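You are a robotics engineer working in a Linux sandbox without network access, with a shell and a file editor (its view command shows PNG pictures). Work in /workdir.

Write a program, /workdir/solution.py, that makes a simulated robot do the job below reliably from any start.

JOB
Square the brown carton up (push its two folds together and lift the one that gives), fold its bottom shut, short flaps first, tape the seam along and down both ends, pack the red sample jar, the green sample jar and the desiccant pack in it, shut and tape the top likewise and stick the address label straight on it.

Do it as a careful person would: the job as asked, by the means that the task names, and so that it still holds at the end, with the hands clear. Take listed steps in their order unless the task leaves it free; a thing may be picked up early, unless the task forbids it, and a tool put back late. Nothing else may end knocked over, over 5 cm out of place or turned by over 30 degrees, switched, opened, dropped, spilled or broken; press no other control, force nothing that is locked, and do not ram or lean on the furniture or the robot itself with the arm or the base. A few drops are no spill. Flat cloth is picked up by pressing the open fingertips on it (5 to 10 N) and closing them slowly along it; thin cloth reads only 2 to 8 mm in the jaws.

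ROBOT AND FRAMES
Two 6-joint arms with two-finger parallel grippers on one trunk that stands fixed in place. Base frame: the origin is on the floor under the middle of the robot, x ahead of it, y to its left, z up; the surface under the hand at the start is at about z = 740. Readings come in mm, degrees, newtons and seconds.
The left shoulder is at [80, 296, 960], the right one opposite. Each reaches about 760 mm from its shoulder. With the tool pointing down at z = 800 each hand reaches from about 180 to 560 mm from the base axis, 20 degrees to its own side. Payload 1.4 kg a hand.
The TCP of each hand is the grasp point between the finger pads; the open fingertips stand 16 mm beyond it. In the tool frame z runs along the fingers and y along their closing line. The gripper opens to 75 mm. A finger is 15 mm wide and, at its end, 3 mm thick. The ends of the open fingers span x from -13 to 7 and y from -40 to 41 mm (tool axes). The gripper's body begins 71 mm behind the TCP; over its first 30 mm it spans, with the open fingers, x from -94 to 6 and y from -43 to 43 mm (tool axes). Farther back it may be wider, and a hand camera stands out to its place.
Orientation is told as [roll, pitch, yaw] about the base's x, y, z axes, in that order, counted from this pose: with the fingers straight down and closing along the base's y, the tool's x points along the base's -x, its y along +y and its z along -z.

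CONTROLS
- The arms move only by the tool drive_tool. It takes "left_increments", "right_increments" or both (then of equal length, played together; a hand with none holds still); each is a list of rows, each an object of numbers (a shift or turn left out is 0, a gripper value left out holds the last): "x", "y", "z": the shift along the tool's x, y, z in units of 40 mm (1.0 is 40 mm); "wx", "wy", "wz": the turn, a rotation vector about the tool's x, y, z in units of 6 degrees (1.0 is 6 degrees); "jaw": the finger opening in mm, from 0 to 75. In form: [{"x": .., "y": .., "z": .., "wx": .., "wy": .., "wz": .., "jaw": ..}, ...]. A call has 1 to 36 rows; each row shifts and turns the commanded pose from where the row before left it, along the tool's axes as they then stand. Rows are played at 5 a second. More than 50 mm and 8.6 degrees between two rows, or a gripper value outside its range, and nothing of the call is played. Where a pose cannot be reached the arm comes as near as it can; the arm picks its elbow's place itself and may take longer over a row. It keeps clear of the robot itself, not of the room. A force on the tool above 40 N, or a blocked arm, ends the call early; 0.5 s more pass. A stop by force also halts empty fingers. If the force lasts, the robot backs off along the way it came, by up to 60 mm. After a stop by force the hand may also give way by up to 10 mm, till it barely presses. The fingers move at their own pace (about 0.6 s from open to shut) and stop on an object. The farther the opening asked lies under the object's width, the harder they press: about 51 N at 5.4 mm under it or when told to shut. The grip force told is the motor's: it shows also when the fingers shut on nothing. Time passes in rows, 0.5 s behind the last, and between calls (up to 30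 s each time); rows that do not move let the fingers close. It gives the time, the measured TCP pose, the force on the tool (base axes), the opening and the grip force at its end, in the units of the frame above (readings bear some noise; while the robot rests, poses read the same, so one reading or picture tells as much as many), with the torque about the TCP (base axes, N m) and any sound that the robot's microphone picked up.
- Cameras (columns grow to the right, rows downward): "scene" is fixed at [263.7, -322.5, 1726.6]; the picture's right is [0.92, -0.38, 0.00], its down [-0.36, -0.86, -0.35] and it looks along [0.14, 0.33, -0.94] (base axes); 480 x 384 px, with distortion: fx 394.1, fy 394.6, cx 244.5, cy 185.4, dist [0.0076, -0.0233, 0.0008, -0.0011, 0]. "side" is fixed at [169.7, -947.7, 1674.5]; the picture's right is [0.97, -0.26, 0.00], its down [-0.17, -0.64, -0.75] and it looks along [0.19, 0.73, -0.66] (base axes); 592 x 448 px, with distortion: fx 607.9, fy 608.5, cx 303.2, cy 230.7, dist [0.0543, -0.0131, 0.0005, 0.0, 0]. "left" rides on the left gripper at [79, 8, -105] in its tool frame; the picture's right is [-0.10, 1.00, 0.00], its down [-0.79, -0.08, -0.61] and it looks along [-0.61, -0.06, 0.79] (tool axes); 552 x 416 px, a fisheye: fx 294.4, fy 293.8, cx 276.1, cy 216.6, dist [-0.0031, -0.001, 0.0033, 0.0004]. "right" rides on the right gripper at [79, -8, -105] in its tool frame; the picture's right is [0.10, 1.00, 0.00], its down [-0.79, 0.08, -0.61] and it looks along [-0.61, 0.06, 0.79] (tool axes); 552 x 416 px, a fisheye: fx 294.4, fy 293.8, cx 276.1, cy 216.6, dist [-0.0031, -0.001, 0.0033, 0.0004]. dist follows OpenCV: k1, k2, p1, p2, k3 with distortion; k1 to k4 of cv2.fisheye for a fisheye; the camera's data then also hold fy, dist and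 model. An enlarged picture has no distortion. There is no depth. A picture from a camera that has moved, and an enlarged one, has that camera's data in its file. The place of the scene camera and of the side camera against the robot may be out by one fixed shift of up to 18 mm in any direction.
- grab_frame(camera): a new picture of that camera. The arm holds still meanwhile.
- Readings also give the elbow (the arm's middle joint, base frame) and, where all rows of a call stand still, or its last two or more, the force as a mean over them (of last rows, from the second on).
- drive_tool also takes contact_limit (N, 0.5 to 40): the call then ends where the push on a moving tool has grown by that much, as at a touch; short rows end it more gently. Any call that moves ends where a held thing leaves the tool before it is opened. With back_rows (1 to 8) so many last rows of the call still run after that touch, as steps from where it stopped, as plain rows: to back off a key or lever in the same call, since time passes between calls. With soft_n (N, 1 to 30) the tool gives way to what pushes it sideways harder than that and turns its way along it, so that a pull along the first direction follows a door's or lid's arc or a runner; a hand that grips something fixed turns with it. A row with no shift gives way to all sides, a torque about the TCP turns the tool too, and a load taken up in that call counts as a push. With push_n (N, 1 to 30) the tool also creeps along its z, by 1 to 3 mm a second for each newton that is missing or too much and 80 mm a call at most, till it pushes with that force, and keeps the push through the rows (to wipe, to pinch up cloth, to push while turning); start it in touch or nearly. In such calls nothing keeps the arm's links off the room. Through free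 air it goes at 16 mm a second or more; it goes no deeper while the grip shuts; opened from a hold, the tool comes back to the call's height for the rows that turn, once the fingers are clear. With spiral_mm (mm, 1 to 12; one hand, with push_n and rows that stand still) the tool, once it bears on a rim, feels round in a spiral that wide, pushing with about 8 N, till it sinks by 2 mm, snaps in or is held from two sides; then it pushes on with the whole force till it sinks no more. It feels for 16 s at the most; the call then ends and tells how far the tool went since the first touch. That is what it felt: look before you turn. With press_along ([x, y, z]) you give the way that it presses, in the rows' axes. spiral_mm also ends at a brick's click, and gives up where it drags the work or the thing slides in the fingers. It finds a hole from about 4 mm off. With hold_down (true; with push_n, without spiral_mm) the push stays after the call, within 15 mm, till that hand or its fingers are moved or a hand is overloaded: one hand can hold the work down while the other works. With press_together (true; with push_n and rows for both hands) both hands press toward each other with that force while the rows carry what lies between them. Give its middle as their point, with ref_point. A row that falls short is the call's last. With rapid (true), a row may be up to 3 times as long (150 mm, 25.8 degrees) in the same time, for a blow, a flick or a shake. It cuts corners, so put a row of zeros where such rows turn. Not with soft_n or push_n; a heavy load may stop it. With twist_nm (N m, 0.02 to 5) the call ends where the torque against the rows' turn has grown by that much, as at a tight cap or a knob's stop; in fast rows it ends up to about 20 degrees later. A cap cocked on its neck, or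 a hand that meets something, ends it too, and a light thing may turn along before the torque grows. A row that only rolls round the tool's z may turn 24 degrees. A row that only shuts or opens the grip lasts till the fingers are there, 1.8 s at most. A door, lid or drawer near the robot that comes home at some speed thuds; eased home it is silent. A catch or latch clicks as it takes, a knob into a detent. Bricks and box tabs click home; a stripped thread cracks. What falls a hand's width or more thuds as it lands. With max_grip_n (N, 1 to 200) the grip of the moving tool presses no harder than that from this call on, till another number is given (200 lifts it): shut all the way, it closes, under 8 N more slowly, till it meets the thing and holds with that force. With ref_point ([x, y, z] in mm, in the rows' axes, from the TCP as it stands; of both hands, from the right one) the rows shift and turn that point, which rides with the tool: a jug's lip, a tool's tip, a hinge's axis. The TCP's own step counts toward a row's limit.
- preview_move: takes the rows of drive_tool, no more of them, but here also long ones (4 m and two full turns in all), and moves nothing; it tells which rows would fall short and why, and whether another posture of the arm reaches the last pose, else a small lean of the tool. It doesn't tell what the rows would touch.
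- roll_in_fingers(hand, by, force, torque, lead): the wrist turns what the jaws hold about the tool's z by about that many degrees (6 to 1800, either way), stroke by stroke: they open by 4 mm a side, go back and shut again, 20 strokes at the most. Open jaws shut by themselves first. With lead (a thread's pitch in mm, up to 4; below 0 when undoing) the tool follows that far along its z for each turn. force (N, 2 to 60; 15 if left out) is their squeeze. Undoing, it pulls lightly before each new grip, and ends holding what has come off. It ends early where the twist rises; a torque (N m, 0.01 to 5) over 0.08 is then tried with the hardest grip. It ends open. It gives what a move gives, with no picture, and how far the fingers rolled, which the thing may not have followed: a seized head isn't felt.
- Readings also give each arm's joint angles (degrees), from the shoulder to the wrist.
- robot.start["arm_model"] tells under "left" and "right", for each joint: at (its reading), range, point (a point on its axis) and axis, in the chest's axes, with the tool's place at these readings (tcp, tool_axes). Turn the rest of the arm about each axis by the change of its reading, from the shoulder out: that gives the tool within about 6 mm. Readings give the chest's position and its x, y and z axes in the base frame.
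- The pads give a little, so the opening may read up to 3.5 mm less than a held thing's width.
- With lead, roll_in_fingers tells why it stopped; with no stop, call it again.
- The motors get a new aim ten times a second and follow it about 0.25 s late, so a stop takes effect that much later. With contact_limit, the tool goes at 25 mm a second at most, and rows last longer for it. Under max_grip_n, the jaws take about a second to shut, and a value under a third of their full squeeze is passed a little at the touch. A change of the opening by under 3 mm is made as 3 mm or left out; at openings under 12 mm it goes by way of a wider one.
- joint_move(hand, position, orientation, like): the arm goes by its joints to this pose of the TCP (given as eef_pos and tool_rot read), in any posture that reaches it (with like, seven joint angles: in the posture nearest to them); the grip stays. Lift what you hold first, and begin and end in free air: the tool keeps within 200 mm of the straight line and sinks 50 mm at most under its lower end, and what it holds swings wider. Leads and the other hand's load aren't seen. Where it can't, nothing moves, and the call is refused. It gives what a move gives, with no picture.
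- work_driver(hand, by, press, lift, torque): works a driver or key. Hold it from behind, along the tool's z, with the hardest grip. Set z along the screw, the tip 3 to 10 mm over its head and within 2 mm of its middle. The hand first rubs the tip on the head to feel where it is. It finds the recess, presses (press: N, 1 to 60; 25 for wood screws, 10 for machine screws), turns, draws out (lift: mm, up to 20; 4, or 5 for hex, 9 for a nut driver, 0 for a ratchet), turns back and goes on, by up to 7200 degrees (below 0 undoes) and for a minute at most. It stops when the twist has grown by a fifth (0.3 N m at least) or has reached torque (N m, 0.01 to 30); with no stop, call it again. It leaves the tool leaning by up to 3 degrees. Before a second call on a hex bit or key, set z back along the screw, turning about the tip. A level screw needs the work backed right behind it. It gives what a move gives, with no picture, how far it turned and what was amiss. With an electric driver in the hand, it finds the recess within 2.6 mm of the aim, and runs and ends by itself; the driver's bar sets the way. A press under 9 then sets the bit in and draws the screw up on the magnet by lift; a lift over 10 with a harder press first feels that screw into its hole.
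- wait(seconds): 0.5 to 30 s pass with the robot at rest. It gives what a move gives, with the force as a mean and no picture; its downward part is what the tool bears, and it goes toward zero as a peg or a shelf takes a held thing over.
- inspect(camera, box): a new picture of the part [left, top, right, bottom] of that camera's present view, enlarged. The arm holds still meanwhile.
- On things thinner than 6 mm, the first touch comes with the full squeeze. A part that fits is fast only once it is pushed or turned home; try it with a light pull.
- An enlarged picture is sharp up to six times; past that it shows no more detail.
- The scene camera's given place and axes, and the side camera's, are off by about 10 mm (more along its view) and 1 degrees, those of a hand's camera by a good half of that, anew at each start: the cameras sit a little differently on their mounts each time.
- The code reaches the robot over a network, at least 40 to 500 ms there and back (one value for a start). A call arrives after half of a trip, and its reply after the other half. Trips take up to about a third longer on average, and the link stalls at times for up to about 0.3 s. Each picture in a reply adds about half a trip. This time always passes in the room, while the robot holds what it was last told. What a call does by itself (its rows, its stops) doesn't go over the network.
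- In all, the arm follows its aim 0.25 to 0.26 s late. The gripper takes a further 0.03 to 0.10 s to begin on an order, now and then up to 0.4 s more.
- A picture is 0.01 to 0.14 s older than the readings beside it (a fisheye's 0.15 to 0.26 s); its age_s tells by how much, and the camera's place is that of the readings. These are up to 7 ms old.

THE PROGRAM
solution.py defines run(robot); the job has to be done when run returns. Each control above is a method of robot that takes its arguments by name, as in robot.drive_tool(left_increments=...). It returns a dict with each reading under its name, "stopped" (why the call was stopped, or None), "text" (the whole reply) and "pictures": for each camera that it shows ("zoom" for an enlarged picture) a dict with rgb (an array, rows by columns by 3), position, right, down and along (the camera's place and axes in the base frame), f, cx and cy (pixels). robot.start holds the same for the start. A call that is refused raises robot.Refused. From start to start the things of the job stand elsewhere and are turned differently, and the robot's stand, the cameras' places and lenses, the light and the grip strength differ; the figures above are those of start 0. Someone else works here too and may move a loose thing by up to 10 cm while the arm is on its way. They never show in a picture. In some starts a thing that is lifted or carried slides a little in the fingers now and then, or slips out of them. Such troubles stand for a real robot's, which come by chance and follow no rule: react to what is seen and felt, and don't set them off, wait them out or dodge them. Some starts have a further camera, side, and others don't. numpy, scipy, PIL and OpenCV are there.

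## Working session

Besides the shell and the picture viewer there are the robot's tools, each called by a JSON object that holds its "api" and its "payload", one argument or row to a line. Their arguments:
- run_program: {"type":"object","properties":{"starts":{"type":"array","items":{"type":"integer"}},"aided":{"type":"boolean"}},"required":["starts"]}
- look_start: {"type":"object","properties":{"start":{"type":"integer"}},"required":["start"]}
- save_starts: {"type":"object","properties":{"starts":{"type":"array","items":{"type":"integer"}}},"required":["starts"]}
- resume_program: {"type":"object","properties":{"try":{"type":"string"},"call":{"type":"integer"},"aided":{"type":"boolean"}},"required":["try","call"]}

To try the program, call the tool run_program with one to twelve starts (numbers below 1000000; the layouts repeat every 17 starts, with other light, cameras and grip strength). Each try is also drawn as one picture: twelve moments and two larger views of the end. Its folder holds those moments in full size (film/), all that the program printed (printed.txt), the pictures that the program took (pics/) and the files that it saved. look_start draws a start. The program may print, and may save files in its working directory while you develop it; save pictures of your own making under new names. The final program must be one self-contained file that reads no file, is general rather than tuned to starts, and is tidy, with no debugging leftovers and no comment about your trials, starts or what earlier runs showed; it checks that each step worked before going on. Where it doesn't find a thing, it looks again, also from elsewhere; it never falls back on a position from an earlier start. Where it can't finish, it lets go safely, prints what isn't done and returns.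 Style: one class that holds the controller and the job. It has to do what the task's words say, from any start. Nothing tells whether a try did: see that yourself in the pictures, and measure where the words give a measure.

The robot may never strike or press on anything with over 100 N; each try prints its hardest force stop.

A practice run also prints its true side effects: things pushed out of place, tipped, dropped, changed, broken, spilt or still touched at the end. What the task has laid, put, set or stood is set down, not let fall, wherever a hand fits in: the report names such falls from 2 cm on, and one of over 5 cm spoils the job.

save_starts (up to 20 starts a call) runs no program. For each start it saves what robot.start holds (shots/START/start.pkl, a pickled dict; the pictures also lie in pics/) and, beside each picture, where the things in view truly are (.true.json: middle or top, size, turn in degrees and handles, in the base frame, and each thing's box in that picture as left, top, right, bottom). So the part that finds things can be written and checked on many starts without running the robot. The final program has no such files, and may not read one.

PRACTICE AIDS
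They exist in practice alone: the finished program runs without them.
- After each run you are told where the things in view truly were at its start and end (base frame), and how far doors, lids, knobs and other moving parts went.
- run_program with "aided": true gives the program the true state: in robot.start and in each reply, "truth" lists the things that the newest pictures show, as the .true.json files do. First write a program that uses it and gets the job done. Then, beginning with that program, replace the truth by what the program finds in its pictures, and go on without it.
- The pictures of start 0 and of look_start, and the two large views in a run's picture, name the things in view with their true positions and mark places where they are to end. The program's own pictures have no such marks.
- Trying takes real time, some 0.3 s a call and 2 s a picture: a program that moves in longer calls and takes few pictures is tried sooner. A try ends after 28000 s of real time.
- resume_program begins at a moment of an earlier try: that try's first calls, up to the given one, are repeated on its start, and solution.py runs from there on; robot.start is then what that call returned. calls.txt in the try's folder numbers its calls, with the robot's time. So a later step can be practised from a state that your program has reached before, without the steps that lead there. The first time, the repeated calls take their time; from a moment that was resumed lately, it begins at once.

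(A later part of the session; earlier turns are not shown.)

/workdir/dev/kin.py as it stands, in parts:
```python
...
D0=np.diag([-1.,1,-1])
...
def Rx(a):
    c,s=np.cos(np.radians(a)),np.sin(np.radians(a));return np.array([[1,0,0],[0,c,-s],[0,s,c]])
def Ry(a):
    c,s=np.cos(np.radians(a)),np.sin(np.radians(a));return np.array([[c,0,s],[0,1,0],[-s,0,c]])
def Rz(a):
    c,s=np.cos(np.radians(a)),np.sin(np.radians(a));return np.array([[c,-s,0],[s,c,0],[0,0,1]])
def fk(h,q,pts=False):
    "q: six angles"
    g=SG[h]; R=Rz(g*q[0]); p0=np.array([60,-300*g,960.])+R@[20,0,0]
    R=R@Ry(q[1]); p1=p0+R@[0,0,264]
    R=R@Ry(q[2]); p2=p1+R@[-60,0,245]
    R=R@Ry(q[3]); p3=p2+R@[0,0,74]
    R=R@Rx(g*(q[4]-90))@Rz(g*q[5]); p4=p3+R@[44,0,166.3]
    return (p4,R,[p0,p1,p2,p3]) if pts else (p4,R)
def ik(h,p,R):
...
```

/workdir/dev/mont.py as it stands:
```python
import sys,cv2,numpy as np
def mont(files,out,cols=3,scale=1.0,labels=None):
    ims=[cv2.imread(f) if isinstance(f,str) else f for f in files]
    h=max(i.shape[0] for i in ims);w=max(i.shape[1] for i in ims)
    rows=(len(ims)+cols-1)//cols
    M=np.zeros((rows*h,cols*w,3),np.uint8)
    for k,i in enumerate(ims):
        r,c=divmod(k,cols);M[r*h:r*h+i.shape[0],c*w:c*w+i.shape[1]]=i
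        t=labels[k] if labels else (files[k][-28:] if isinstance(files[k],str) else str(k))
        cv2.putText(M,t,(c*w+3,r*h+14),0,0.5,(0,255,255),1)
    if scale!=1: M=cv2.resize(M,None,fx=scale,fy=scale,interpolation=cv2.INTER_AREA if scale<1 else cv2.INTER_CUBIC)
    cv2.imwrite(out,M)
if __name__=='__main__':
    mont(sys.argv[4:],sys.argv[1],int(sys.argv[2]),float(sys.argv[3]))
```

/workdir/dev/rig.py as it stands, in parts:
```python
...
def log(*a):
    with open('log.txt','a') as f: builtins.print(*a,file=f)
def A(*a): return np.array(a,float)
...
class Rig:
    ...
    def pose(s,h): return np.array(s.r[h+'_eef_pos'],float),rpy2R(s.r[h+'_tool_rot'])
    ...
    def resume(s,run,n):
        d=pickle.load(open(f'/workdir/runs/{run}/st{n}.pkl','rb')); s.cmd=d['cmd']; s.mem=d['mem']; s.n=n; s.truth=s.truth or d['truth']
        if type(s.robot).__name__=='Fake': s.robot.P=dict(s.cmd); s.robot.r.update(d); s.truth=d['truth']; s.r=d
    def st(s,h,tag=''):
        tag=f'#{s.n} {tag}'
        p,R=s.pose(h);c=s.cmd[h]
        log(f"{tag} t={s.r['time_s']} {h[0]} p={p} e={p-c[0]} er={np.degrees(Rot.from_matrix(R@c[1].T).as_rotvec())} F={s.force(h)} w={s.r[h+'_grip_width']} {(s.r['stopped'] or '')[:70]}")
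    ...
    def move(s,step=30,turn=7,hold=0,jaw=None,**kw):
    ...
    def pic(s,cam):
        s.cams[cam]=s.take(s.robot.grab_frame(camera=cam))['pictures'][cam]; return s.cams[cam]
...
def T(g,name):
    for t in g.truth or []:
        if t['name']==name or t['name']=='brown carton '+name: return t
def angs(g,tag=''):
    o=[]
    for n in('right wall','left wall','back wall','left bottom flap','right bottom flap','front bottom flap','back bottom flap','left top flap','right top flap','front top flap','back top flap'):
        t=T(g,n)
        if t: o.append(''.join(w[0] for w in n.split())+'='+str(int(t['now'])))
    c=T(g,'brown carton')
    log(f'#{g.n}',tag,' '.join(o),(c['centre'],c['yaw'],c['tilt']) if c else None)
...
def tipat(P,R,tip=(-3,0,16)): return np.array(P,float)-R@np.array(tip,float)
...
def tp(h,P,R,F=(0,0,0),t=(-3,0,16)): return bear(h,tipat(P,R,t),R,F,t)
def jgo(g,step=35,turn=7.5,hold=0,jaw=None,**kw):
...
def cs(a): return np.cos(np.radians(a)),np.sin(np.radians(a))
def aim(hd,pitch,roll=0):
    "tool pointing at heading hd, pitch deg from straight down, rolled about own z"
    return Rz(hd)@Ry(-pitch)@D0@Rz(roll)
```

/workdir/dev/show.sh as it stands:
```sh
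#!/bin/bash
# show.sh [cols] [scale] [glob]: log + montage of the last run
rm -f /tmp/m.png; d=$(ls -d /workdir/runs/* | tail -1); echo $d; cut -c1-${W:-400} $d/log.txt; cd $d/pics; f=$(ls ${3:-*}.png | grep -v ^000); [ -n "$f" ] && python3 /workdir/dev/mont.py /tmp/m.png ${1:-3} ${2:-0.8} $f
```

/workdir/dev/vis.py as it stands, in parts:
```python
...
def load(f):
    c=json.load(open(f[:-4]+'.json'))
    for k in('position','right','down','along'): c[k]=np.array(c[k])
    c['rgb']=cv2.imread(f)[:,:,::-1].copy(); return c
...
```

```bash
cd /workdir; bash dev/show.sh 4 0.7
```

```text
/workdir/runs/023_start0
[ 366.4 -242.2  853.8] [ 0.7 -3.3  1.1]
#34  rw=60 lw=60 bw=119 lbf=0 rbf=0 fbf=0 bbf=0 ltf=0 rtf=0 ftf=1 btf=0 ([398.0, -67.0, 742.0], -95.0, 0)
[ 367.2 -221.9  867.7] [-0.5 -8.5  4.1]
#36  rw=68 lw=68 bw=111 lbf=0 rbf=0 fbf=0 bbf=0 ltf=0 rtf=0 btf=0 ([398.0, -67.0, 744.0], -95.0, 1)
[ 371.5 -183.8  875.9] [-1.6 -1.5  3.5]
#38  rw=88 lw=88 bw=91 lbf=0 rbf=0 fbf=0 bbf=0 ltf=0 rtf=0 ftf=1 btf=0 ([399.0, -68.0, 742.0], -95.0, 0)
[ 372.  -185.2  872.7] [-1.5 -1.6 16.7]
#40  rw=88 lw=88 bw=91 lbf=0 rbf=0 fbf=0 bbf=0 ltf=0 rtf=0 ftf=1 btf=0 ([399.0, -68.0, 742.0], -95.0, 0)
#44  rw=88 lw=88 bw=91 lbf=0 rbf=0 fbf=0 bbf=0 ltf=0 rtf=0 ftf=1 btf=0 ([399.0, -68.0, 742.0], -95.0, 0)
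[303.2  46.  789.7] [-1.8  5.1  4.6]
#46  rw=88 lw=88 bw=91 lbf=8 rbf=0 fbf=0 bbf=0 ltf=0 rtf=0 ftf=1 btf=0 ([399.0, -68.0, 742.0], -95.0, 0)
[318.   38.9 776. ] [-2.2  8.1  2.3]
#48  rw=88 lw=88 bw=91 lbf=17 rbf=0 fbf=0 bbf=0 ltf=0 rtf=0 ftf=1 btf=0 ([399.0, -68.0, 742.0], -95.0, 0)
[330.8  23.5 771.8] [-5.5  7.8  2.6]
#50  rw=88 lw=88 bw=91 lbf=44 rbf=0 fbf=0 bbf=0 ltf=0 rtf=0 ftf=1 btf=0 ([399.0, -68.0, 742.0], -95.0, 0)
[346.6  18.5 770.8] [-6.2  5.7  3. ]
#52  rw=88 lw=88 bw=91 lbf=56 rbf=0 fbf=0 bbf=0 ltf=0 rtf=0 ftf=1 btf=0 ([404.0, -71.0, 742.0], -97.0, 0)
#54  rw=88 lw=88 bw=91 lbf=26 rbf=0 fbf=0 bbf=0 ltf=0 rtf=0 ftf=1 btf=0 ([404.0, -71.0, 742.0], -97.0, 0)
#57  rw=83 lw=83 bw=96 lbf=26 rbf=0 fbf=0 bbf=0 ltf=0 rtf=0 ftf=1 btf=0 ([402.0, -68.0, 742.0], -98.0, 0)
```

View /tmp/m.png

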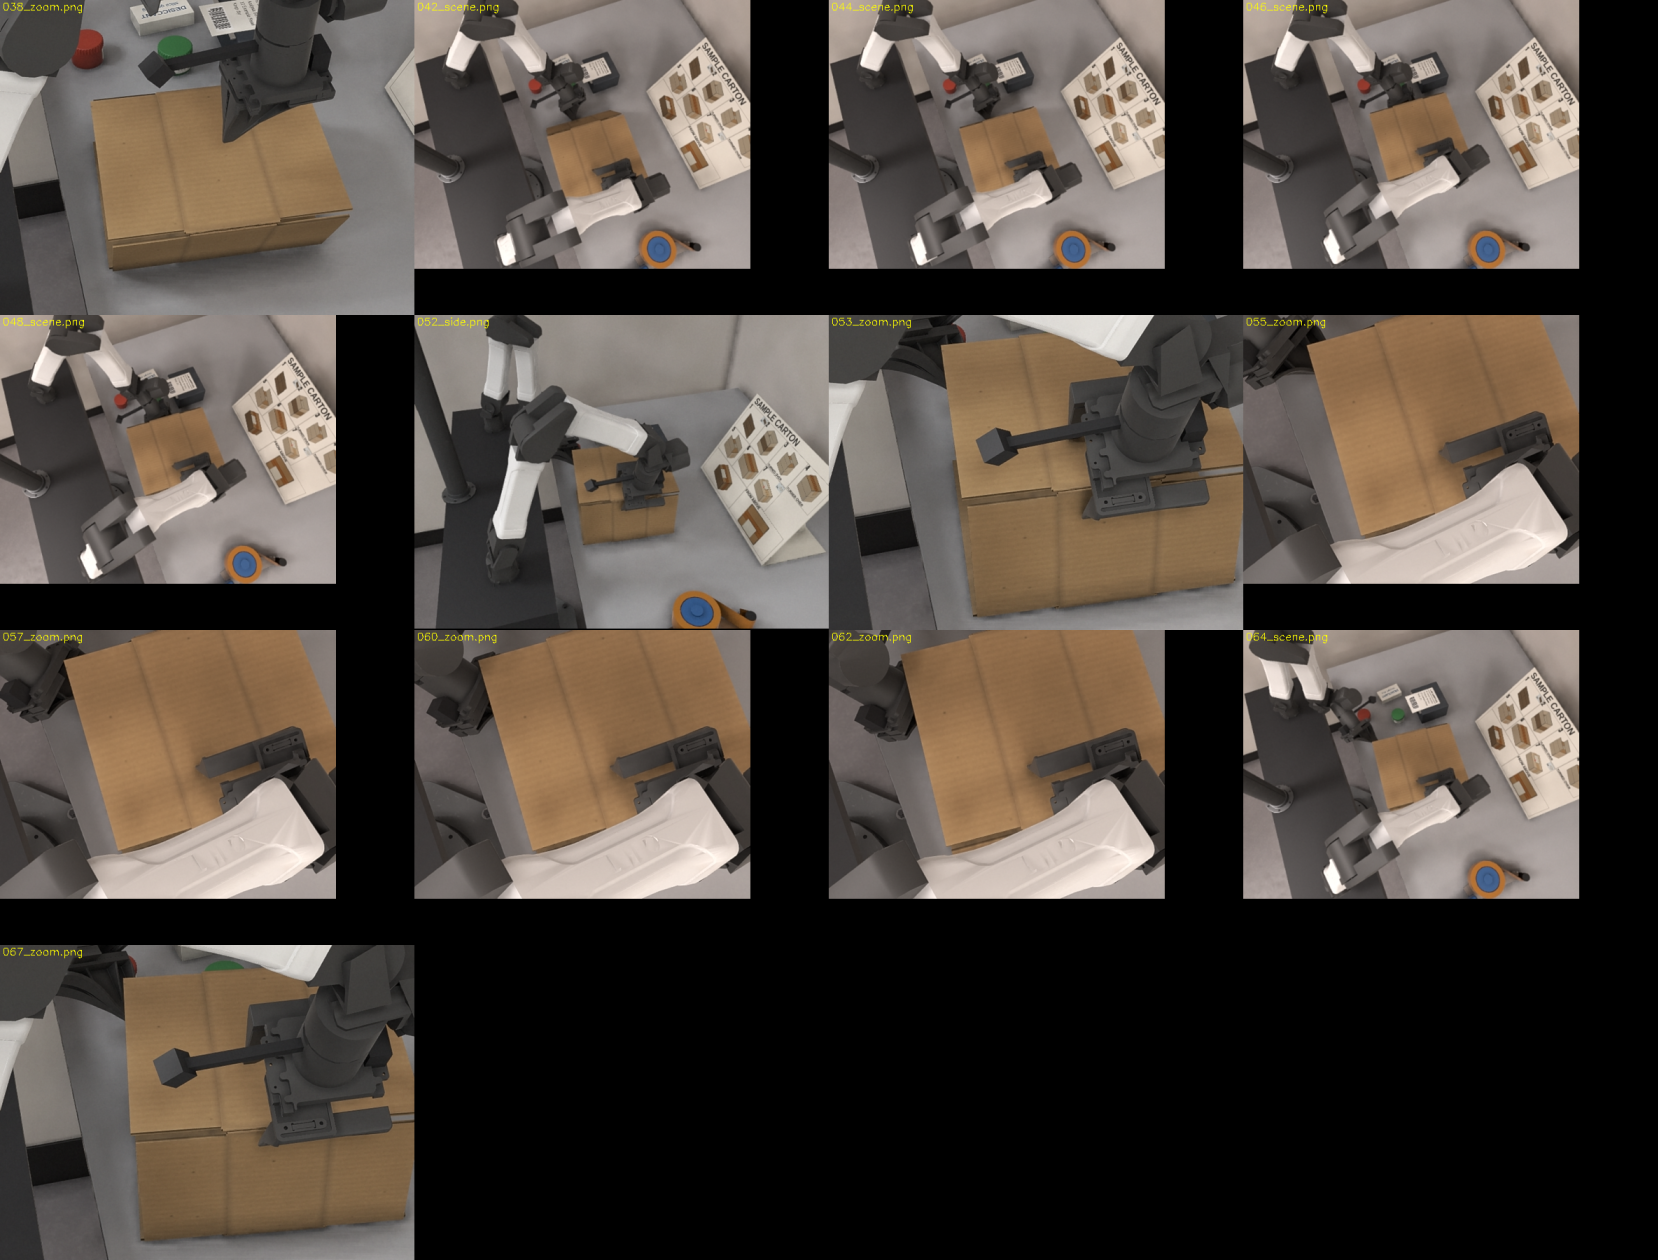

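View /workdir/start0/pics/000_side.png

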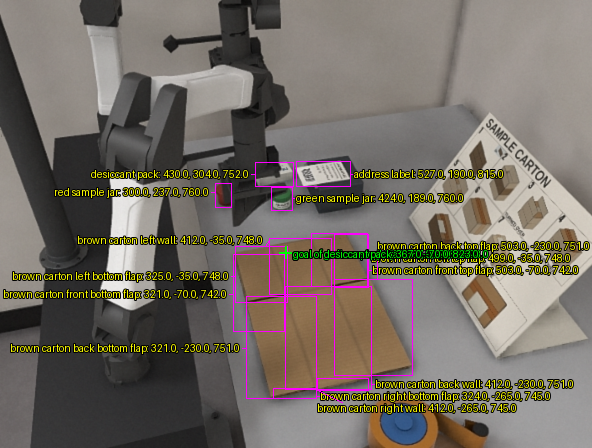

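```bash
cd /workdir
cat > dev/col.py <<'E'
import numpy as np
from rig import *
def cloud(w=0,h='left'):
    P=[]
    for z in np.r_[16:-71:-6]:
        xh=np.interp(-z,[-16,8,27,38,45],[-8,-33,-57,-79,-100]); t=np.interp(-z,[-16,4,25,60,71],[3,7,25,25,10])
        for x in np.linspace(xh,2,2+int((2-xh)/10)):
            for y in (w/2,w/2+t): P+=[(x,y,z),(x,-y,z)]
    for z in(-71,-86,-101):
        for x in np.linspace(-94,6,11):
            for y in np.linspace(-48,48,9): P.append((x,y,z))
    for z in range(-110,-200,-15):
        for a in range(0,360,30): c,s=cs(a); P.append((-44+33*c,33*s,z))
    for x in(65,95):
        for y in(-22,22):
            for z in(-95,-125): P.append((x,y,z))
    for f in np.linspace(0,1,8): P.append((79-100*f,0,-115-20*f))
    return np.array(P,float)
def arm(h,p,R):
    q=ik(h,p,R)[0]; _,_,(p0,p1,p2,p3)=fk(h,q,True)
    return np.array([p3+(p2-p3)*f for f in(0,.5,1)]+[p2+(p1-p2)*f for f in(.2,.4,.6,.8,1)])
def boxd(P,c,R,half):
    X=abs((P-c)@R)-half; return np.linalg.norm(np.maximum(X,0),axis=1)+np.minimum(X.max(1),0)
def clear(h,pose,w,boxes,skip=0):
    "name -> clearance; skip: ignore the last mm of the fingers"
    C=cloud(w); C=C[C[:,2]<=16-skip]; P=pose[0]+C@pose[1].T; Q=arm(h,*pose)
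    o={'m':ik(h,*pose)[1],'tab':min(P[:,2].min(),Q[:,2].min()-40)-740}
    for n,b in boxes.items(): o[n]=min(boxd(P,*b).min(),boxd(Q,*b).min()-40)
    return o
def fmt(o): return ' '.join(f'{k}={v:.0f}' for k,v in o.items())
def hh(pl,wl,pr,wr):
    P=pl[0]+cloud(wl)@pl[1].T; Q=pr[0]+cloud(wr)@pr[1].T
    from scipy.spatial import cKDTree
    a,b=arm('left',*pl),arm('right',*pr)
    return min(cKDTree(P).query(Q)[0].min(),cKDTree(a).query(Q)[0].min()-40,cKDTree(b).query(P)[0].min()-40,cKDTree(a).query(b)[0].min()-80)
E
cat > /tmp/a.py <<'E'
import sys,json; sys.path.insert(0,'/workdir/dev')
from col import *
for s in range(17):
    th={}
    for c in('scene','side','left','right'):
        try: th|={t['name']:t for t in json.load(open(f'/workdir/shots/{s}/pics/000_{c}.true.json'))['things']}
        except Exception as e: pass
    f=lambda n:(lambda t:f"({t.get('centre',t.get('top'))[0]:.0f},{t.get('centre',t.get('top'))[1]:.0f}|{t.get('yaw',0):.0f})" if t else '-')(th.get(n))
    print(s,'C',f('brown carton'),'L',f('address label'),'r',f('red sample jar'),'g',f('green sample jar'),'d',f('desiccant pack'),'G',[f(n) for n in th if 'gun' in n])
o=A(399,-68,740);C=Rz(-5);W=lambda a,b,z:o+C@A(a,b,z)
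for hd,pi,ro,z in((-45,58,85,60),(-45,65,90,35),(-55,65,90,35),(-60,70,90,40),(-70,72,90,45),(-35,70,90,40),(-70,72,80,45)):
  for f in(0,45,75,90,110):
    c,s=cs(f);R=aim(hd-5,pi,ro);p=tipat(W(-47-58*c-6*s,115-58*s+6*c,z),R)
    B={'roof':(W(-90,0,165),C,A(40,115,2)),'flap':(W(-47-40*c,115-40*s,83),C@Rz(f),A(40,2,80)),'wall':(W(0,0,83),C,A(50,118,83)),'rf':(W(-90,-116,83),C,A(40,2,80))}
    print(hd,pi,ro,z,f,fmt(clear('left',(p,R),0,B,15)))
E
python3 /tmp/a.py
```

```text
0 C (412,-70|-90) L (527,190|-90) r (300,237|121) g (424,189|-6) d (430,304|-174) G []
1 C (518,-119|-89) L (571,132|-79) r (323,-84|158) g (394,214|-178) d (395,102|-1) G []
2 C (500,-211|-73) L (703,62|-123) r (569,140|179) g (451,72|68) d (564,8|129) G []
3 C (468,-147|-131) L (514,126|-112) r (260,90|144) g (371,293|-78) d (374,79|29) G ['(423,-504|0)']
4 C - L (614,110|-76) r (494,137|-35) g (410,79|158) d (395,160|4) G []
5 C - L (577,140|-90) r (456,249|157) g (355,51|-69) d (314,248|79) G []
6 C (510,-117|-66) L (574,134|-88) r (423,61|62) g (309,303|-32) d (393,156|158) G []
7 C (423,-175|-90) L (577,40|-90) r (315,-5|-73) g (386,106|-114) d (485,42|97) G []
8 C (375,-99|-73) L (598,135|-62) r (476,290|-89) g (345,167|54) d (444,124|101) G []
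9 C (503,-199|-95) L (582,83|-74) r (371,117|11) g (448,181|72) d (428,-8|50) G []
10 C (344,-38|-88) L (459,185|-97) r (287,152|-107) g (457,312|-74) d (322,253|-69) G ['(470,-398|2)']
11 C - L (627,140|-90) r (366,53|-166) g (372,137|-15) d (530,259|138) G []
12 C (463,-155|-7) L (569,68|-109) r (401,271|-14) g (405,54|136) d (381,156|-98) G []
13 C (512,-220|-90) L (627,40|-90) r (628,-69|99) g (409,80|-90) d (499,64|-16) G []
14 C - L (673,240|-97) r (450,153|-171) g (495,326|-4) d (417,257|-98) G []
15 C (415,-103|-56) L (538,218|-91) r (335,162|-137) g (440,202|-28) d (476,100|27) G []
16 C (512,-170|-90) L (627,90|-90) r (367,44|-23) g (420,181|-123) d (524,170|40) G []
-45 58 85 60 0 m=5 tab=61 roof=37 flap=2 wall=62 rf=204
-45 58 85 60 45 m=14 tab=61 roof=12 flap=15 wall=47 rf=159
-45 58 85 60 75 m=21 tab=61 roof=-0 flap=12 wall=22 rf=136
-45 58 85 60 90 m=24 tab=61 roof=-2 flap=9 wall=8 rf=130
-45 58 85 60 110 m=27 tab=61 roof=-2 flap=4 wall=-13 rf=131
-45 65 90 35 0 m=-25 tab=28 roof=66 flap=4 wall=63 rf=212
-45 65 90 35 45 m=-9 tab=28 roof=46 flap=18 wall=48 rf=168
-45 65 90 35 75 m=-0 tab=28 roof=35 flap=13 wall=24 rf=143
-45 65 90 35 90 m=3 tab=28 roof=35 flap=10 wall=9 rf=137
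-45 65 90 35 110 m=6 tab=28 roof=35 flap=5 wall=-11 rf=137
-55 65 90 35 0 m=-24 tab=28 roof=69 flap=5 wall=61 rf=230
-55 65 90 35 45 m=-11 tab=28 roof=46 flap=16 wall=46 rf=186
-55 65 90 35 75 m=-1 tab=28 roof=35 flap=11 wall=21 rf=162
-55 65 90 35 90 m=2 tab=28 roof=35 flap=8 wall=7 rf=155
-55 65 90 35 110 m=6 tab=28 roof=35 flap=3 wall=-14 rf=154
-60 70 90 40 0 m=-33 tab=25 roof=75 flap=8 wall=61 rf=236
-60 70 90 40 45 m=-21 tab=25 roof=50 flap=17 wall=45 rf=193
-60 70 90 40 75 m=-11 tab=25 roof=41 flap=11 wall=21 rf=174
-60 70 90 40 90 m=-7 tab=25 roof=38 flap=7 wall=6 rf=168
-60 70 90 40 110 m=-2 tab=25 roof=38 flap=2 wall=-14 rf=167
-70 72 90 45 0 m=-23 tab=26 roof=79 flap=11 wall=59 rf=241
-70 72 90 45 45 m=-17 tab=26 roof=50 flap=16 wall=43 rf=198
-70 72 90 45 75 m=-8 tab=26 roof=42 flap=9 wall=18 rf=181
-70 72 90 45 90 m=-3 tab=26 roof=39 flap=4 wall=3 rf=177
-70 72 90 45 110 m=2 tab=26 roof=38 flap=-1 wall=-17 rf=178
-35 70 90 40 0 m=-29 tab=25 roof=68 flap=1 wall=66 rf=198
-35 70 90 40 45 m=-13 tab=25 roof=50 flap=15 wall=51 rf=153
-35 70 90 40 75 m=-5 tab=25 roof=40 flap=16 wall=27 rf=129
-35 70 90 40 90 m=-3 tab=25 roof=38 flap=13 wall=12 rf=122
-35 70 90 40 110 m=-1 tab=25 roof=38 flap=8 wall=-8 rf=123
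-70 72 80 45 0 m=-21 tab=25 roof=75 flap=10 wall=58 rf=240
-70 72 80 45 45 m=-15 tab=25 roof=44 flap=15 wall=42 rf=198
-70 72 80 45 75 m=-6 tab=25 roof=34 flap=8 wall=17 rf=180
-70 72 80 45 90 m=-1 tab=25 roof=29 flap=4 wall=3 rf=176
-70 72 80 45 110 m=4 tab=25 roof=24 flap=-2 wall=-18 rf=178
```

```bash
cd /workdir; cat > /tmp/a.py <<'E'
import sys,json,itertools; sys.path.insert(0,'/workdir/dev')
from col import *
for o in(A(399,-68,740),A(470,-160,740)):
  C=Rz(0);W=lambda a,b,z:o+C@A(a,b,z)
  for f,r in((0,58),(45,58),(80,58),(100,58)):
    best=[]
    for hd,pi,ro,z in itertools.product((-90,-75,-60,-45,-30,-15),(40,50,56,62,70),(30,60,80,100),(30,)):
      c,s=cs(f);R=aim(hd,pi,ro);p=tipat(W(-47-r*c-6*s,115-r*s+6*c,z),R)
      if ik('left',p,R)[1]<4: continue
      B={'roof':(W(-90,0,165),C,A(40,115,2)),'flap':(W(-47-40*c,115-40*s,83),C@Rz(f),A(40,2,80)),'wall':(W(0,0,83),C,A(50,118,83))}
      k=clear('left',(p,R),0,B,15); best.append((min(k['roof'],k['wall'],k['flap']*3,k['tab']*1.5,k['m']*3),hd,pi,ro,fmt(k)))
    print(o,f,sorted(best)[::-1][:2])
E
python3 /tmp/a.py
```

```text
[399. -68. 740.] 0 [(np.float64(33.03675062305666), -90, 62, 60, 'm=14 tab=22 roof=53 flap=12 wall=49'), (np.float64(27.258131583398317), -90, 56, 60, 'm=12 tab=33 roof=42 flap=9 wall=47')]
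[399. -68. 740.] 45 [(np.float64(35.11552184201374), -30, 56, 100, 'm=25 tab=25 roof=35 flap=12 wall=50'), (np.float64(32.00516961338959), -45, 56, 100, 'm=16 tab=25 roof=32 flap=15 wall=47')]
[399. -68. 740.] 80 [(np.float64(24.20715449615051), -15, 62, 80, 'm=41 tab=27 roof=32 flap=17 wall=24'), (np.float64(22.731131402205335), -15, 62, 100, 'm=41 tab=15 roof=36 flap=16 wall=24')]
[399. -68. 740.] 100 [(np.float64(6.023622751430196), -15, 70, 60, 'm=26 tab=4 roof=12 flap=15 wall=6'), (np.float64(5.743857654465728), -15, 70, 80, 'm=25 tab=14 roof=39 flap=15 wall=6')]
[ 470. -160.  740.] 0 [(np.float64(33.03675062305666), -90, 62, 60, 'm=24 tab=22 roof=53 flap=12 wall=49'), (np.float64(27.258131583398317), -90, 56, 60, 'm=21 tab=33 roof=42 flap=9 wall=47')]
[ 470. -160.  740.] 45 [(np.float64(40.819280341285776), -45, 62, 80, 'm=29 tab=27 roof=44 flap=15 wall=47'), (np.float64(40.819280341285776), -60, 62, 80, 'm=26 tab=27 roof=42 flap=15 wall=44')]
[ 470. -160.  740.] 80 [(np.float64(24.20715449615051), -15, 62, 80, 'm=45 tab=27 roof=32 flap=17 wall=24'), (np.float64(22.731131402205335), -15, 62, 100, 'm=45 tab=15 roof=36 flap=16 wall=24')]
[ 470. -160.  740.] 100 [(np.float64(6.023622751430196), -15, 70, 60, 'm=44 tab=4 roof=12 flap=15 wall=6'), (np.float64(5.743857654465728), -15, 70, 80, 'm=43 tab=14 roof=39 flap=15 wall=6')]
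```

```bash
cd /workdir; cat > /tmp/a.py <<'E'
import sys,json,itertools; sys.path.insert(0,'/workdir/dev')
from col import *
print('stand-up: margin at rho 0,45,90 (z 83,170,170,131)')
for o in(A(400,-70,740),A(470,-160,740),A(400,-160,740)):
  for lam,de in itertools.product((25,35,45),(0,15,30)):
    ms=[]
    for ro,z in((0,83),(0,170),(45,170),(90,170),(90,131)):
        R=Ry(ro+de)@Rz(-lam)@Rx(90)@D0; p=tipat(o+A(0,-118,z),R,(2,0,16)); q,m=ik('right',p,R); ms.append(round(m))
    print(o,lam,de,ms,q)
print('flip')
for o in(A(400,-130,740),A(470,-130,740),A(430,-70,740)):
  for ro,z in((-110,120),(-90,120),(-90,190),(-45,190),(0,190),(45,190),(70,190),(70,65),(90,190),(90,65)):
    out=[]
    for lam in(-25,-10,5,20,35,50):
        R=Ry(ro)@Rz(-lam)@Rx(90)@D0; p=tipat(o+A(0,-84,z),R,(2,0,16)); q,m=ik('right',p,R); out.append(round(m))
    print(o,ro,z,out)
E
python3 /tmp/a.py
```

```text
stand-up: margin at rho 0,45,90 (z 83,170,170,131)
[400. -70. 740.] 25 0 [-20, -6, 16, 26, 26] [-12.1  43.1 105.9  55.2  27.6  63.2]
[400. -70. 740.] 25 15 [11, 11, 19, 13, 19] [-11.8  47.7  99.1  68.7  30.1  66.9]
[400. -70. 740.] 25 30 [13, 13, 23, 1, 7] [-11.5  52.7  92.6  81.3  32.2  71.1]
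[400. -70. 740.] 35 0 [-28, -12, 26, 30, 34] [-10.6  35.7 108.9  50.1  36.4  71.9]
[400. -70. 740.] 35 15 [3, 21, 29, 15, 22] [-10.1  42.3  99.2  66.2  38.7  74.3]
[400. -70. 740.] 35 30 [23, 23, 32, 1, 7] [-9.7 49.5 89.6 81.1 40.6 77.1]
[400. -70. 740.] 45 0 [-37, -19, 33, 32, 40] [ -8.3  29.6 110.3  48.3  45.6  78.4]
[400. -70. 740.] 45 15 [-8, 17, 39, 15, 22] [-7.7 38.1 98.  65.9 47.5 79.9]
[400. -70. 740.] 45 30 [24, 24, 41, -1, 5] [-7.3 47.5 85.6 82.6 48.9 81.7]
[ 470. -160.  740.] 25 0 [0, 0, 16, -7, -1] [-21.6  64.8  64.2  89.3  32.6  46.8]
[ 470. -160.  740.] 25 15 [4, 4, 16, -18, -13] [-21.2  70.4  54.9 101.2  36.4  53.9]
[ 470. -160.  740.] 25 30 [10, 10, 5, -30, -26] [-20.8  77.   44.1 113.8  39.5  61. ]
[ 470. -160.  740.] 35 0 [-6, 6, 22, 3, 9] [-20.6  56.5  71.   79.1  39.9  56.8]
[ 470. -160.  740.] 35 15 [11, 11, 28, -13, -7] [-19.8  64.7  57.   95.2  43.9  61.9]
[ 470. -160.  740.] 35 30 [16, 16, 18, -31, -25] [-19.1  75.7  38.7 113.   47.2  67.2]
[ 470. -160.  740.] 45 0 [-13, 0, 30, 9, 16] [-18.8  49.7  75.7  72.4  48.   64.3]
[ 470. -160.  740.] 45 15 [21, 21, 36, -10, -4] [-17.8  60.2  57.9  91.6  51.9  68. ]
[ 470. -160.  740.] 45 30 [25, 25, 27, -37, -27] [-16.9  76.1  30.8 114.7  55.   72.1]
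[ 400. -160.  740.] 25 0 [-23, -31, 18, 2, 8] [-25.6  53.   89.7  80.2  35.2  41.5]
[ 400. -160.  740.] 25 15 [5, 5, 18, -6, -1] [-25.   56.6  84.2  88.9  39.2  49.8]
[ 400. -160.  740.] 25 30 [11, 11, 10, -15, -10] [-24.5  60.7  78.7  97.7  42.5  57.9]
[ 400. -160.  740.] 35 0 [-20, -5, 22, 10, 17] [-24.3  44.6  94.7  71.2  41.7  51.8]
[ 400. -160.  740.] 35 15 [8, 8, 29, -2, 5] [-23.3  50.4  85.8  83.4  46.1  58. ]
[ 400. -160.  740.] 35 30 [15, 15, 22, -13, -7] [-22.4  57.1  76.7  95.5  49.6  64.3]
[ 400. -160.  740.] 45 0 [-28, -12, 29, 16, 23] [-22.3  37.2  98.5  65.   49.1  59.9]
[ 400. -160.  740.] 45 15 [16, 16, 36, 1, 8] [-20.9  45.2  86.7  79.9  53.5  64.6]
[ 400. -160.  740.] 45 30 [22, 22, 31, -13, -6] [-19.8  54.2  74.4  94.4  56.9  69.5]
flip
[ 400. -130.  740.] -110 120 [1, -44, -41, -122, -110, -99]
[ 400. -130.  740.] -90 120 [5, -27, -45, -115, -104, -97]
[ 400. -130.  740.] -90 190 [5, -27, -53, -111, -102, -97]
[ 400. -130.  740.] -45 190 [-32, -35, -56, -94, -82, -81]
[ 400. -130.  740.] 0 190 [-75, -53, -42, 1, -6, -15]
[ 400. -130.  740.] 45 190 [-106, -59, -22, 12, 24, 36]
[ 400. -130.  740.] 70 190 [-106, -126, -18, 19, 31, 44]
[ 400. -130.  740.] 70 65 [-90, -124, -7, 19, 31, 44]
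[ 400. -130.  740.] 90 190 [-106, -128, -17, 10, 20, 24]
[ 400. -130.  740.] 90 65 [-99, -128, -6, 24, 36, 42]
[ 470. -130.  740.] -110 120 [6, -37, -59, -100, -80, -72]
[ 470. -130.  740.] -90 120 [9, -22, -65, -94, -83, -75]
[ 470. -130.  740.] -90 190 [5, -23, -71, -92, -84, -79]
[ 470. -130.  740.] -45 190 [-52, -62, -77, -71, -62, -63]
[ 470. -130.  740.] 0 190 [-75, -75, -63, 4, 6, -2]
[ 470. -130.  740.] 45 190 [-86, -88, -37, 12, 25, 40]
[ 470. -130.  740.] 70 190 [-72, -100, -31, 18, 31, 41]
[ 470. -130.  740.] 70 65 [-84, -101, -26, 18, 31, 41]
[ 470. -130.  740.] 90 190 [-86, -106, -29, 3, 14, 17]
[ 470. -130.  740.] 90 65 [-73, -97, -23, 18, 33, 39]
[430. -70. 740.] -110 120 [23, 3, -127, -107, -97, -86]
[430. -70. 740.] -90 120 [23, 6, -118, -96, -90, -85]
[430. -70. 740.] -90 190 [23, 6, -111, -92, -88, -86]
[430. -70. 740.] -45 190 [-30, -28, -95, -60, -62, -68]
[430. -70. 740.] 0 190 [-75, -61, -46, 6, -2, -11]
[430. -70. 740.] 45 190 [-85, -108, 2, 14, 29, 29]
[430. -70. 740.] 70 190 [-89, -103, 4, 17, 32, 29]
[430. -70. 740.] 70 65 [-75, -96, 4, 17, 32, 29]
[430. -70. 740.] 90 190 [-86, -99, 2, 19, 33, 29]
[430. -70. 740.] 90 65 [-78, -97, 6, 19, 33, 29]
```

```bash
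cd /workdir; cat > /tmp/a.py <<'E'
import sys,json,itertools; sys.path.insert(0,'/workdir/dev')
from col import *
for o in(A(400,-70,740),A(400,-150,740),A(470,-150,740)):
  for ro,z in((-120,120),(-105,120),(-90,120),(-90,190),(-45,190),(0,190),(45,190),(70,190),(70,65),(90,190),(90,65),(110,65)):
    out=[]
    for lam in(-25,-10,5,20,35,50):
        R=Ry(ro)@Rz(lam)@Rx(-90)@D0; p=tipat(o+A(0,84,z),R,(2,0,16)); q,m=ik('left',p,R); out.append(round(m))
    print(o,ro,z,out)
E
python3 /tmp/a.py
```

```text
[400. -70. 740.] -120 120 [35, 25, -24, -74, -84, -80]
[400. -70. 740.] -105 120 [37, 22, -23, -67, -78, -77]
[400. -70. 740.] -90 120 [31, 19, -21, -60, -72, -74]
[400. -70. 740.] -90 190 [31, 19, -9, -54, -69, -75]
[400. -70. 740.] -45 190 [15, 9, 0, -29, -46, -58]
[400. -70. 740.] 0 190 [-75, 3, 11, 3, -4, -10]
[400. -70. 740.] 45 190 [-66, -54, -7, 6, 9, 8]
[400. -70. 740.] 70 190 [-60, -49, -28, -5, 2, 2]
[400. -70. 740.] 70 65 [-54, -49, -28, -5, 2, 2]
[400. -70. 740.] 90 190 [-57, -37, -46, -12, -1, 1]
[400. -70. 740.] 90 65 [-55, -42, -46, -12, -1, 1]
[400. -70. 740.] 110 65 [-55, -42, -59, -19, -2, 2]
[ 400. -150.  740.] -120 120 [45, 24, -10, -47, -65, -60]
[ 400. -150.  740.] -105 120 [46, 32, -9, -45, -60, -62]
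[ 400. -150.  740.] -90 120 [38, 29, -8, -41, -56, -61]
[ 400. -150.  740.] -90 190 [38, 29, 4, -34, -53, -61]
[ 400. -150.  740.] -45 190 [18, 18, 9, -17, -34, -46]
[ 400. -150.  740.] 0 190 [-1, 13, 15, 8, 2, -1]
[ 400. -150.  740.] 45 190 [-48, -36, -11, -1, 2, 1]
[ 400. -150.  740.] 70 190 [-40, -61, -34, -16, -9, -8]
[ 400. -150.  740.] 70 65 [-38, -61, -34, -16, -9, -8]
[ 400. -150.  740.] 90 190 [-41, -45, -53, -29, -16, -11]
[ 400. -150.  740.] 90 65 [-38, -45, -53, -29, -16, -11]
[ 400. -150.  740.] 110 65 [-40, -29, -51, -42, -21, -12]
[ 470. -150.  740.] -120 120 [47, 32, 0, -39, -46, -52]
[ 470. -150.  740.] -105 120 [41, 29, 1, -35, -46, -39]
[ 470. -150.  740.] -90 120 [35, 25, 2, -31, -44, -43]
[ 470. -150.  740.] -90 190 [35, 25, 12, -26, -42, -48]
[ 470. -150.  740.] -45 190 [3, 15, 19, -7, -23, -34]
[ 470. -150.  740.] 0 190 [-111, 10, 25, 18, 12, 8]
[ 470. -150.  740.] 45 190 [-39, -40, -10, 2, 5, 5]
[ 470. -150.  740.] 70 190 [-31, -59, -32, -13, -5, -3]
[ 470. -150.  740.] 70 65 [-33, -59, -32, -13, -5, -3]
[ 470. -150.  740.] 90 190 [-30, -42, -51, -24, -11, -6]
[ 470. -150.  740.] 90 65 [-24, -42, -51, -24, -11, -6]
[ 470. -150.  740.] 110 65 [-28, -26, -53, -35, -15, -6]
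```

```bash
cd /workdir
python3 - <<'E'
import pickle
d=pickle.load(open('/workdir/runs/023_start0/st46.pkl','rb'))
for t in d['truth']: print(t)
print({k:v for k,v in d.items() if k not in('truth','text','arm_model')})
E
cat > dev/job.py <<'E'
from rig import *
class Job(Rig):
    def box(g):
        "truth: centre and axes (u along long wall, v across, w to the bottom end)"
        P={n:T(g,n) for n in('brown carton','back wall','left wall','right wall')}
        P={n:A(*t['centre']) for n,t in P.items() if t}
        return P
    def lying(g):
        t=T(g,'brown carton'); return A(*t['centre'][:2],740),t['yaw']+90
    def lock(g,end=85):
        o,hd=g.lying(); C=Rz(hd); W=lambda a,b,z:o+C@A(a,b,z)
        def flap(f,r=58,off=4,F=0):
            c,s=cs(f); return tp('left',W(-47-r*c-off*s,115-r*s+off*c,36),aim(hd-80+60*f/90,60,65+20*f/90),C@A(s,-c,0)*F)
        g.move(left=flap(0,off=20))
        for f in(45,end):
            g.move(left=[flap(a,F=3) for a in np.linspace(f-40,f,5)],step=8); g.pic('scene'); g.st('left'); angs(g)
        g.move(left=[flap(a) for a in(60,30)]+[flap(0,off=25)],step=20)
        g.move(left=(g.cmd['left'][0]+A(0,0,70),None),right=(g.cmd['right'][0]+A(0,-30,70),None),step=12); g.pic('scene'); angs(g)
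    def quarter(g,c0,c1,hd,half,lift,F=10):
        "squeeze at c0, roll a quarter turn about y, set down at c1"
        C=Rz(hd); RL=C@Ry(-20)@Rx(-45)@D0; n=C[:,1]
        def pose(c,ro,out,F):
            R=C@Ry(ro+12)@Rz(-38)@Rx(90)@D0
            return tp('left',c+n*(half+out),RL,-n*F),tp('right',c-n*(half+out),R,n*F,(2,0,16))
        def go(L,**k): g.move(left=[p[0] for p in L],right=[p[1] for p in L],**k)
        a=pose(c0,0,35,0); jgo(g,left=a[0],right=a[1],jaw={'left':0,'right':75}); g.pic('side')
        go([pose(c0,0,-2,0)],step=6); go([pose(c0,0,0,F)],step=6); g.pic('side'); g.st('left'); g.st('right'); angs(g)
        up=lambda f:A(*(c0+(c1-c0)*f)[:2],lift)
        go([pose(up(0),0,0,F)],step=15); g.pic('side'); angs(g)
        go([pose(up(f),90*f,0,F) for f in np.linspace(0,1,7)[1:]],step=15,turn=5); g.pic('side'); g.st('left'); g.st('right'); angs(g)
        go([pose(c1-A(0,0,4),90,0,F)],step=8); g.pic('side'); angs(g)
        go([pose(c1-A(0,0,4),90,0,0),pose(c1,90,35,0)],step=8); g.pic('side'); angs(g); log(g.box())
E
cat > solution.py <<'E'
import sys; sys.path.insert(0,'/workdir/dev')
from job import *
def run(robot):
    g=Job(robot); g.resume('023_start0',44)
    g.lock()
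    o,hd=g.lying()
    g.quarter(o+A(0,0,88),A(430,-110,871),hd,118.5,915)
E
python3 dev/dry.py
```

```text
{'name': 'brown carton', 'centre': [399.0, -68.0, 742.0], 'size': [230.0, 101.0, 4.0], 'yaw': -95.0, 'tilt': 0, 'foot_top_z': [740.0, 743.0]}
{'name': 'red sample jar', 'centre': [300.0, 237.0, 760.0], 'size': [50.0, 50.0, 40.0], 'yaw': 121.0, 'tilt': 0, 'foot_top_z': [740.0, 780.0]}
{'name': 'green sample jar', 'centre': [424.0, 189.0, 760.0], 'size': [50.0, 50.0, 40.0], 'yaw': -6.0, 'tilt': 0, 'foot_top_z': [740.0, 780.0]}
{'name': 'desiccant pack', 'centre': [430.0, 304.0, 752.0], 'size': [90.0, 48.0, 24.0], 'yaw': -174.0, 'tilt': 0, 'foot_top_z': [740.0, 764.0]}
{'name': 'address label', 'centre': [527.0, 190.0, 815.0], 'size': [76.0, 114.0, 0.0], 'yaw': -90.0, 'tilt': 0, 'foot_top_z': [814.0, 816.0]}
{'name': 'brown carton left bottom flap', 'centre': [321.0, 48.0, 823.0], 'handles': [[288.0, 45.0, 849.0]], 'moves': 'turns', 'axis': [0.0, -0.03, 1.0], 'pivot': [361.0, 50.0, 824.0], 'now': 8.6, 'shut_open': [90.0, 0.0]}
{'name': 'brown carton right wall', 'centre': [389.0, -186.0, 824.0], 'moves': 'turns', 'axis': [-1.0, 0.08, 0.0], 'pivot': [389.0, -182.0, 743.0], 'now': 88.4, 'shut_open': [90.0, 0.0]}
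{'name': 'brown carton back wall', 'centre': [398.0, -72.0, 905.0], 'moves': 'turns', 'axis': [-1.0, 0.08, 0.0], 'pivot': [389.0, -186.0, 903.0], 'now': 91.6, 'shut_open': [90.0, 0.0]}
{'name': 'brown carton right bottom flap', 'centre': [302.0, -179.0, 823.0], 'handles': [[270.0, -176.0, 798.0]], 'moves': 'turns', 'axis': [0.0, 0.03, -1.0], 'pivot': [342.0, -182.0, 823.0], 'now': -0.0, 'shut_open': [90.0, 0.0]}
{'name': 'brown carton left wall', 'centre': [408.0, 47.0, 824.0], 'moves': 'turns', 'axis': [-1.0, 0.08, 0.0], 'pivot': [408.0, 43.0, 904.0], 'now': 88.5, 'shut_open': [90.0, 0.0]}
{'name': 'brown carton back bottom flap', 'centre': [307.0, -64.0, 905.0], 'handles': [[272.0, -99.0, 905.0]], 'moves': 'turns', 'axis': [-0.08, -1.0, 0.0], 'pivot': [348.0, -68.0, 905.0], 'now': 0.0, 'shut_open': [90.0, 0.0]}
{'name': 'brown carton right top flap', 'centre': [476.0, -193.0, 823.0], 'handles': [[508.0, -196.0, 823.0]], 'moves': 'turns', 'axis': [0.0, -0.03, 1.0], 'pivot': [436.0, -190.0, 823.0], 'now': -0.0, 'shut_open': [90.0, 0.0]}
{'name': 'brown carton front bottom flap', 'centre': [308.0, -60.0, 742.0], 'handles': [[278.0, -20.0, 742.0]], 'moves': 'turns', 'axis': [0.08, 1.0, 0.0], 'pivot': [348.0, -64.0, 742.0], 'now': 0.1, 'shut_open': [90.0, 0.0]}
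{'name': 'brown carton back top flap', 'centre': [489.0, -79.0, 905.0], 'handles': [[521.0, -82.0, 905.0]], 'moves': 'turns', 'axis': [0.08, 1.0, 0.0], 'pivot': [449.0, -76.0, 905.0], 'now': 0.0, 'shut_open': [90.0, 0.0]}
{'name': 'brown carton left top flap', 'centre': [495.0, 40.0, 824.0], 'handles': [[527.0, 37.0, 824.0]], 'moves': 'turns', 'axis': [0.0, 0.03, -1.0], 'pivot': [455.0, 43.0, 824.0], 'now': 0.0, 'shut_open': [90.0, 0.0]}
{'name': 'brown carton front top flap', 'centre': [490.0, -75.0, 743.0], 'handles': [[522.0, -78.0, 743.0]], 'moves': 'turns', 'axis': [-0.08, -1.0, 0.0], 'pivot': [449.0, -72.0, 742.0], 'now': 1.1, 'shut_open': [90.0, 0.0]}
{'stopped': None, 'time_s': 51.2, 'left_eef_pos': [300.0, 59.6, 798.1], 'left_tool_rot': [53.6, -15.3, -143.8], 'left_ft_force': [-1.8, 5.1, 4.6], 'left_torque': [0.03, 0.01, -0.01], 'left_grip_width': 0.0, 'left_gripper_force': 38.2, 'left_joint angles': [43.9, 24.2, 0.0, 165.6, -63.0, 72.9, -83.6], 'left_elbow': [151.9, 211.1, 1200.8], 'right_eef_pos': [370.7, -161.0, 905.8], 'right_tool_rot': [30.9, -0.2, -4.6], 'right_ft_force': [-2.1, -2.6, 16.2], 'right_torque': [0.58, -0.05, 0.03], 'right_grip_width': 75.0, 'right_gripper_force': 2.5, 'right_joint angles': [8.3, 18.7, 0.0, 105.5, 48.1, 60.0, 14.9], 'right_elbow': [164.1, -284.9, 1209.6], "left joints allow a turn about the tool's z of": [30.0, -210.0], 'chest position': [-0.2, 0.1, 960.1], 'chest axes': [[1.0, 0.0, 0.0002], [0.0, 1.0, -0.0001], [-0.0002, 0.0001, 1.0]], 'cmd': {'left': (array([303.1426533 ,  44.63084183, 807.67846098]), array([[ 0.80558999,  0.48805688,  0.33589469],
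       [ 0.52902712, -0.33729806, -0.77869142],
       [-0.26674908,  0.80500342, -0.52991926]])), 'right': (array([ 360.24246336, -187.33300225,  861.82249238]), array([[-0.99638732,  0.08427854, -0.01046124],
       [ 0.07563266,  0.93662971,  0.34205919],
       [ 0.03862656,  0.34003223, -0.93962017]]))}, 'mem': {}}
UNREACHABLE right [ 376.4 -234.   829.7] [-19.9  54.3 151.6 -97.2  23.6  82.3]
    try: runpy.run_path('/workdir/solution.py')['run'](f)
         ~~~~~~~~~~~~~~~~~~~~~~~~~~~~~~~~~~~~~~~~~~~~~^^^
  File "/workdir/solution.py", line 7, in run
    g.quarter(o+A(0,0,88),A(430,-110,871),hd,118.5,915)
    ~~~~~~~~~^^^^^^^^^^^^^^^^^^^^^^^^^^^^^^^^^^^^^^^^^^
  File "/workdir/dev/job.py", line 26, in quarter
    a=pose(c0,0,35,0); jgo(g,left=a[0],right=a[1],jaw={'left':0,'right':75}); g.pic('side')
                       ~~~^^^^^^^^^^^^^^^^^^^^^^^^^^^^^^^^^^^^^^^^^^^^^^^^^^
  File "/workdir/dev/rig.py", line 122, in jgo
    if m<.5: log('UNREACHABLE',h,t[0],q); raise RuntimeError('unreachable')
                                          ^^^^^^^^^^^^^^^^^^^^^^^^^^^^^^^^^
RuntimeError: unreachable

calls 8 margins {'left': np.float64(4.6580563826735215), 'right': np.float64(24.282803536535127)}
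```

```bash
cd /workdir; python3 - <<'E'
s=open('dev/job.py').read()
s=s.replace("R=C@Ry(ro+12)@Rz(-38)@Rx(90)@D0","R=C@Ry(ro+20)@Rz(-38)@Rx(90)@D0")
open('dev/job.py','w').write(s)
E
sed -i 's/A(430,-110,871)/A(420,-80,871)/' solution.py; python3 dev/dry.py
```

```text
UNREACHABLE right [ 379.4 -202.4  830.8] [ 77.4  15.6 -44.7] [-12.7  48.9 153.6 -88.2  30.9  84.9]
    go([pose(c0,0,-2,0)],step=6); go([pose(c0,0,0,F)],step=6); g.pic('side'); g.st('left'); g.st('right'); angs(g)
    ~~^^^^^^^^^^^^^^^^^^^^^^^^^^
  File "/workdir/dev/job.py", line 25, in go
    def go(L,**k): g.move(left=[p[0] for p in L],right=[p[1] for p in L],**k)
                   ~~~~~~^^^^^^^^^^^^^^^^^^^^^^^^^^^^^^^^^^^^^^^^^^^^^^^^^^^^
  File "/workdir/dev/rig.py", line 70, in move
    return s.play(paths,jaw,**kw)
           ~~~~~~^^^^^^^^^^^^^^^^
  File "/workdir/dev/rig.py", line 41, in play
    if m<0.5: log('UNREACHABLE',h,p,R2rpy(R),q); raise RuntimeError('unreachable')
                                                 ^^^^^^^^^^^^^^^^^^^^^^^^^^^^^^^^^
RuntimeError: unreachable

calls 10 margins {'left': np.float64(4.6580563826735215), 'right': np.float64(10.169100679693969)}
```

```bash
cd /workdir; python3 - <<'E'
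s=open('dev/job.py').read()
s=s.replace("R=C@Ry(ro+20)@Rz(-38)@Rx(90)@D0","R=C@Ry(ro*87/90+27)@Rz(-38)@Rx(90)@D0")
open('dev/job.py','w').write(s)
E
sed -i 's/A(420,-80,871)/A(410,-60,871)/' solution.py; python3 dev/dry.py
```

```text
calls 21 margins {'left': np.float64(4.6580563826735215), 'right': np.float64(12.91555893951164)}
```

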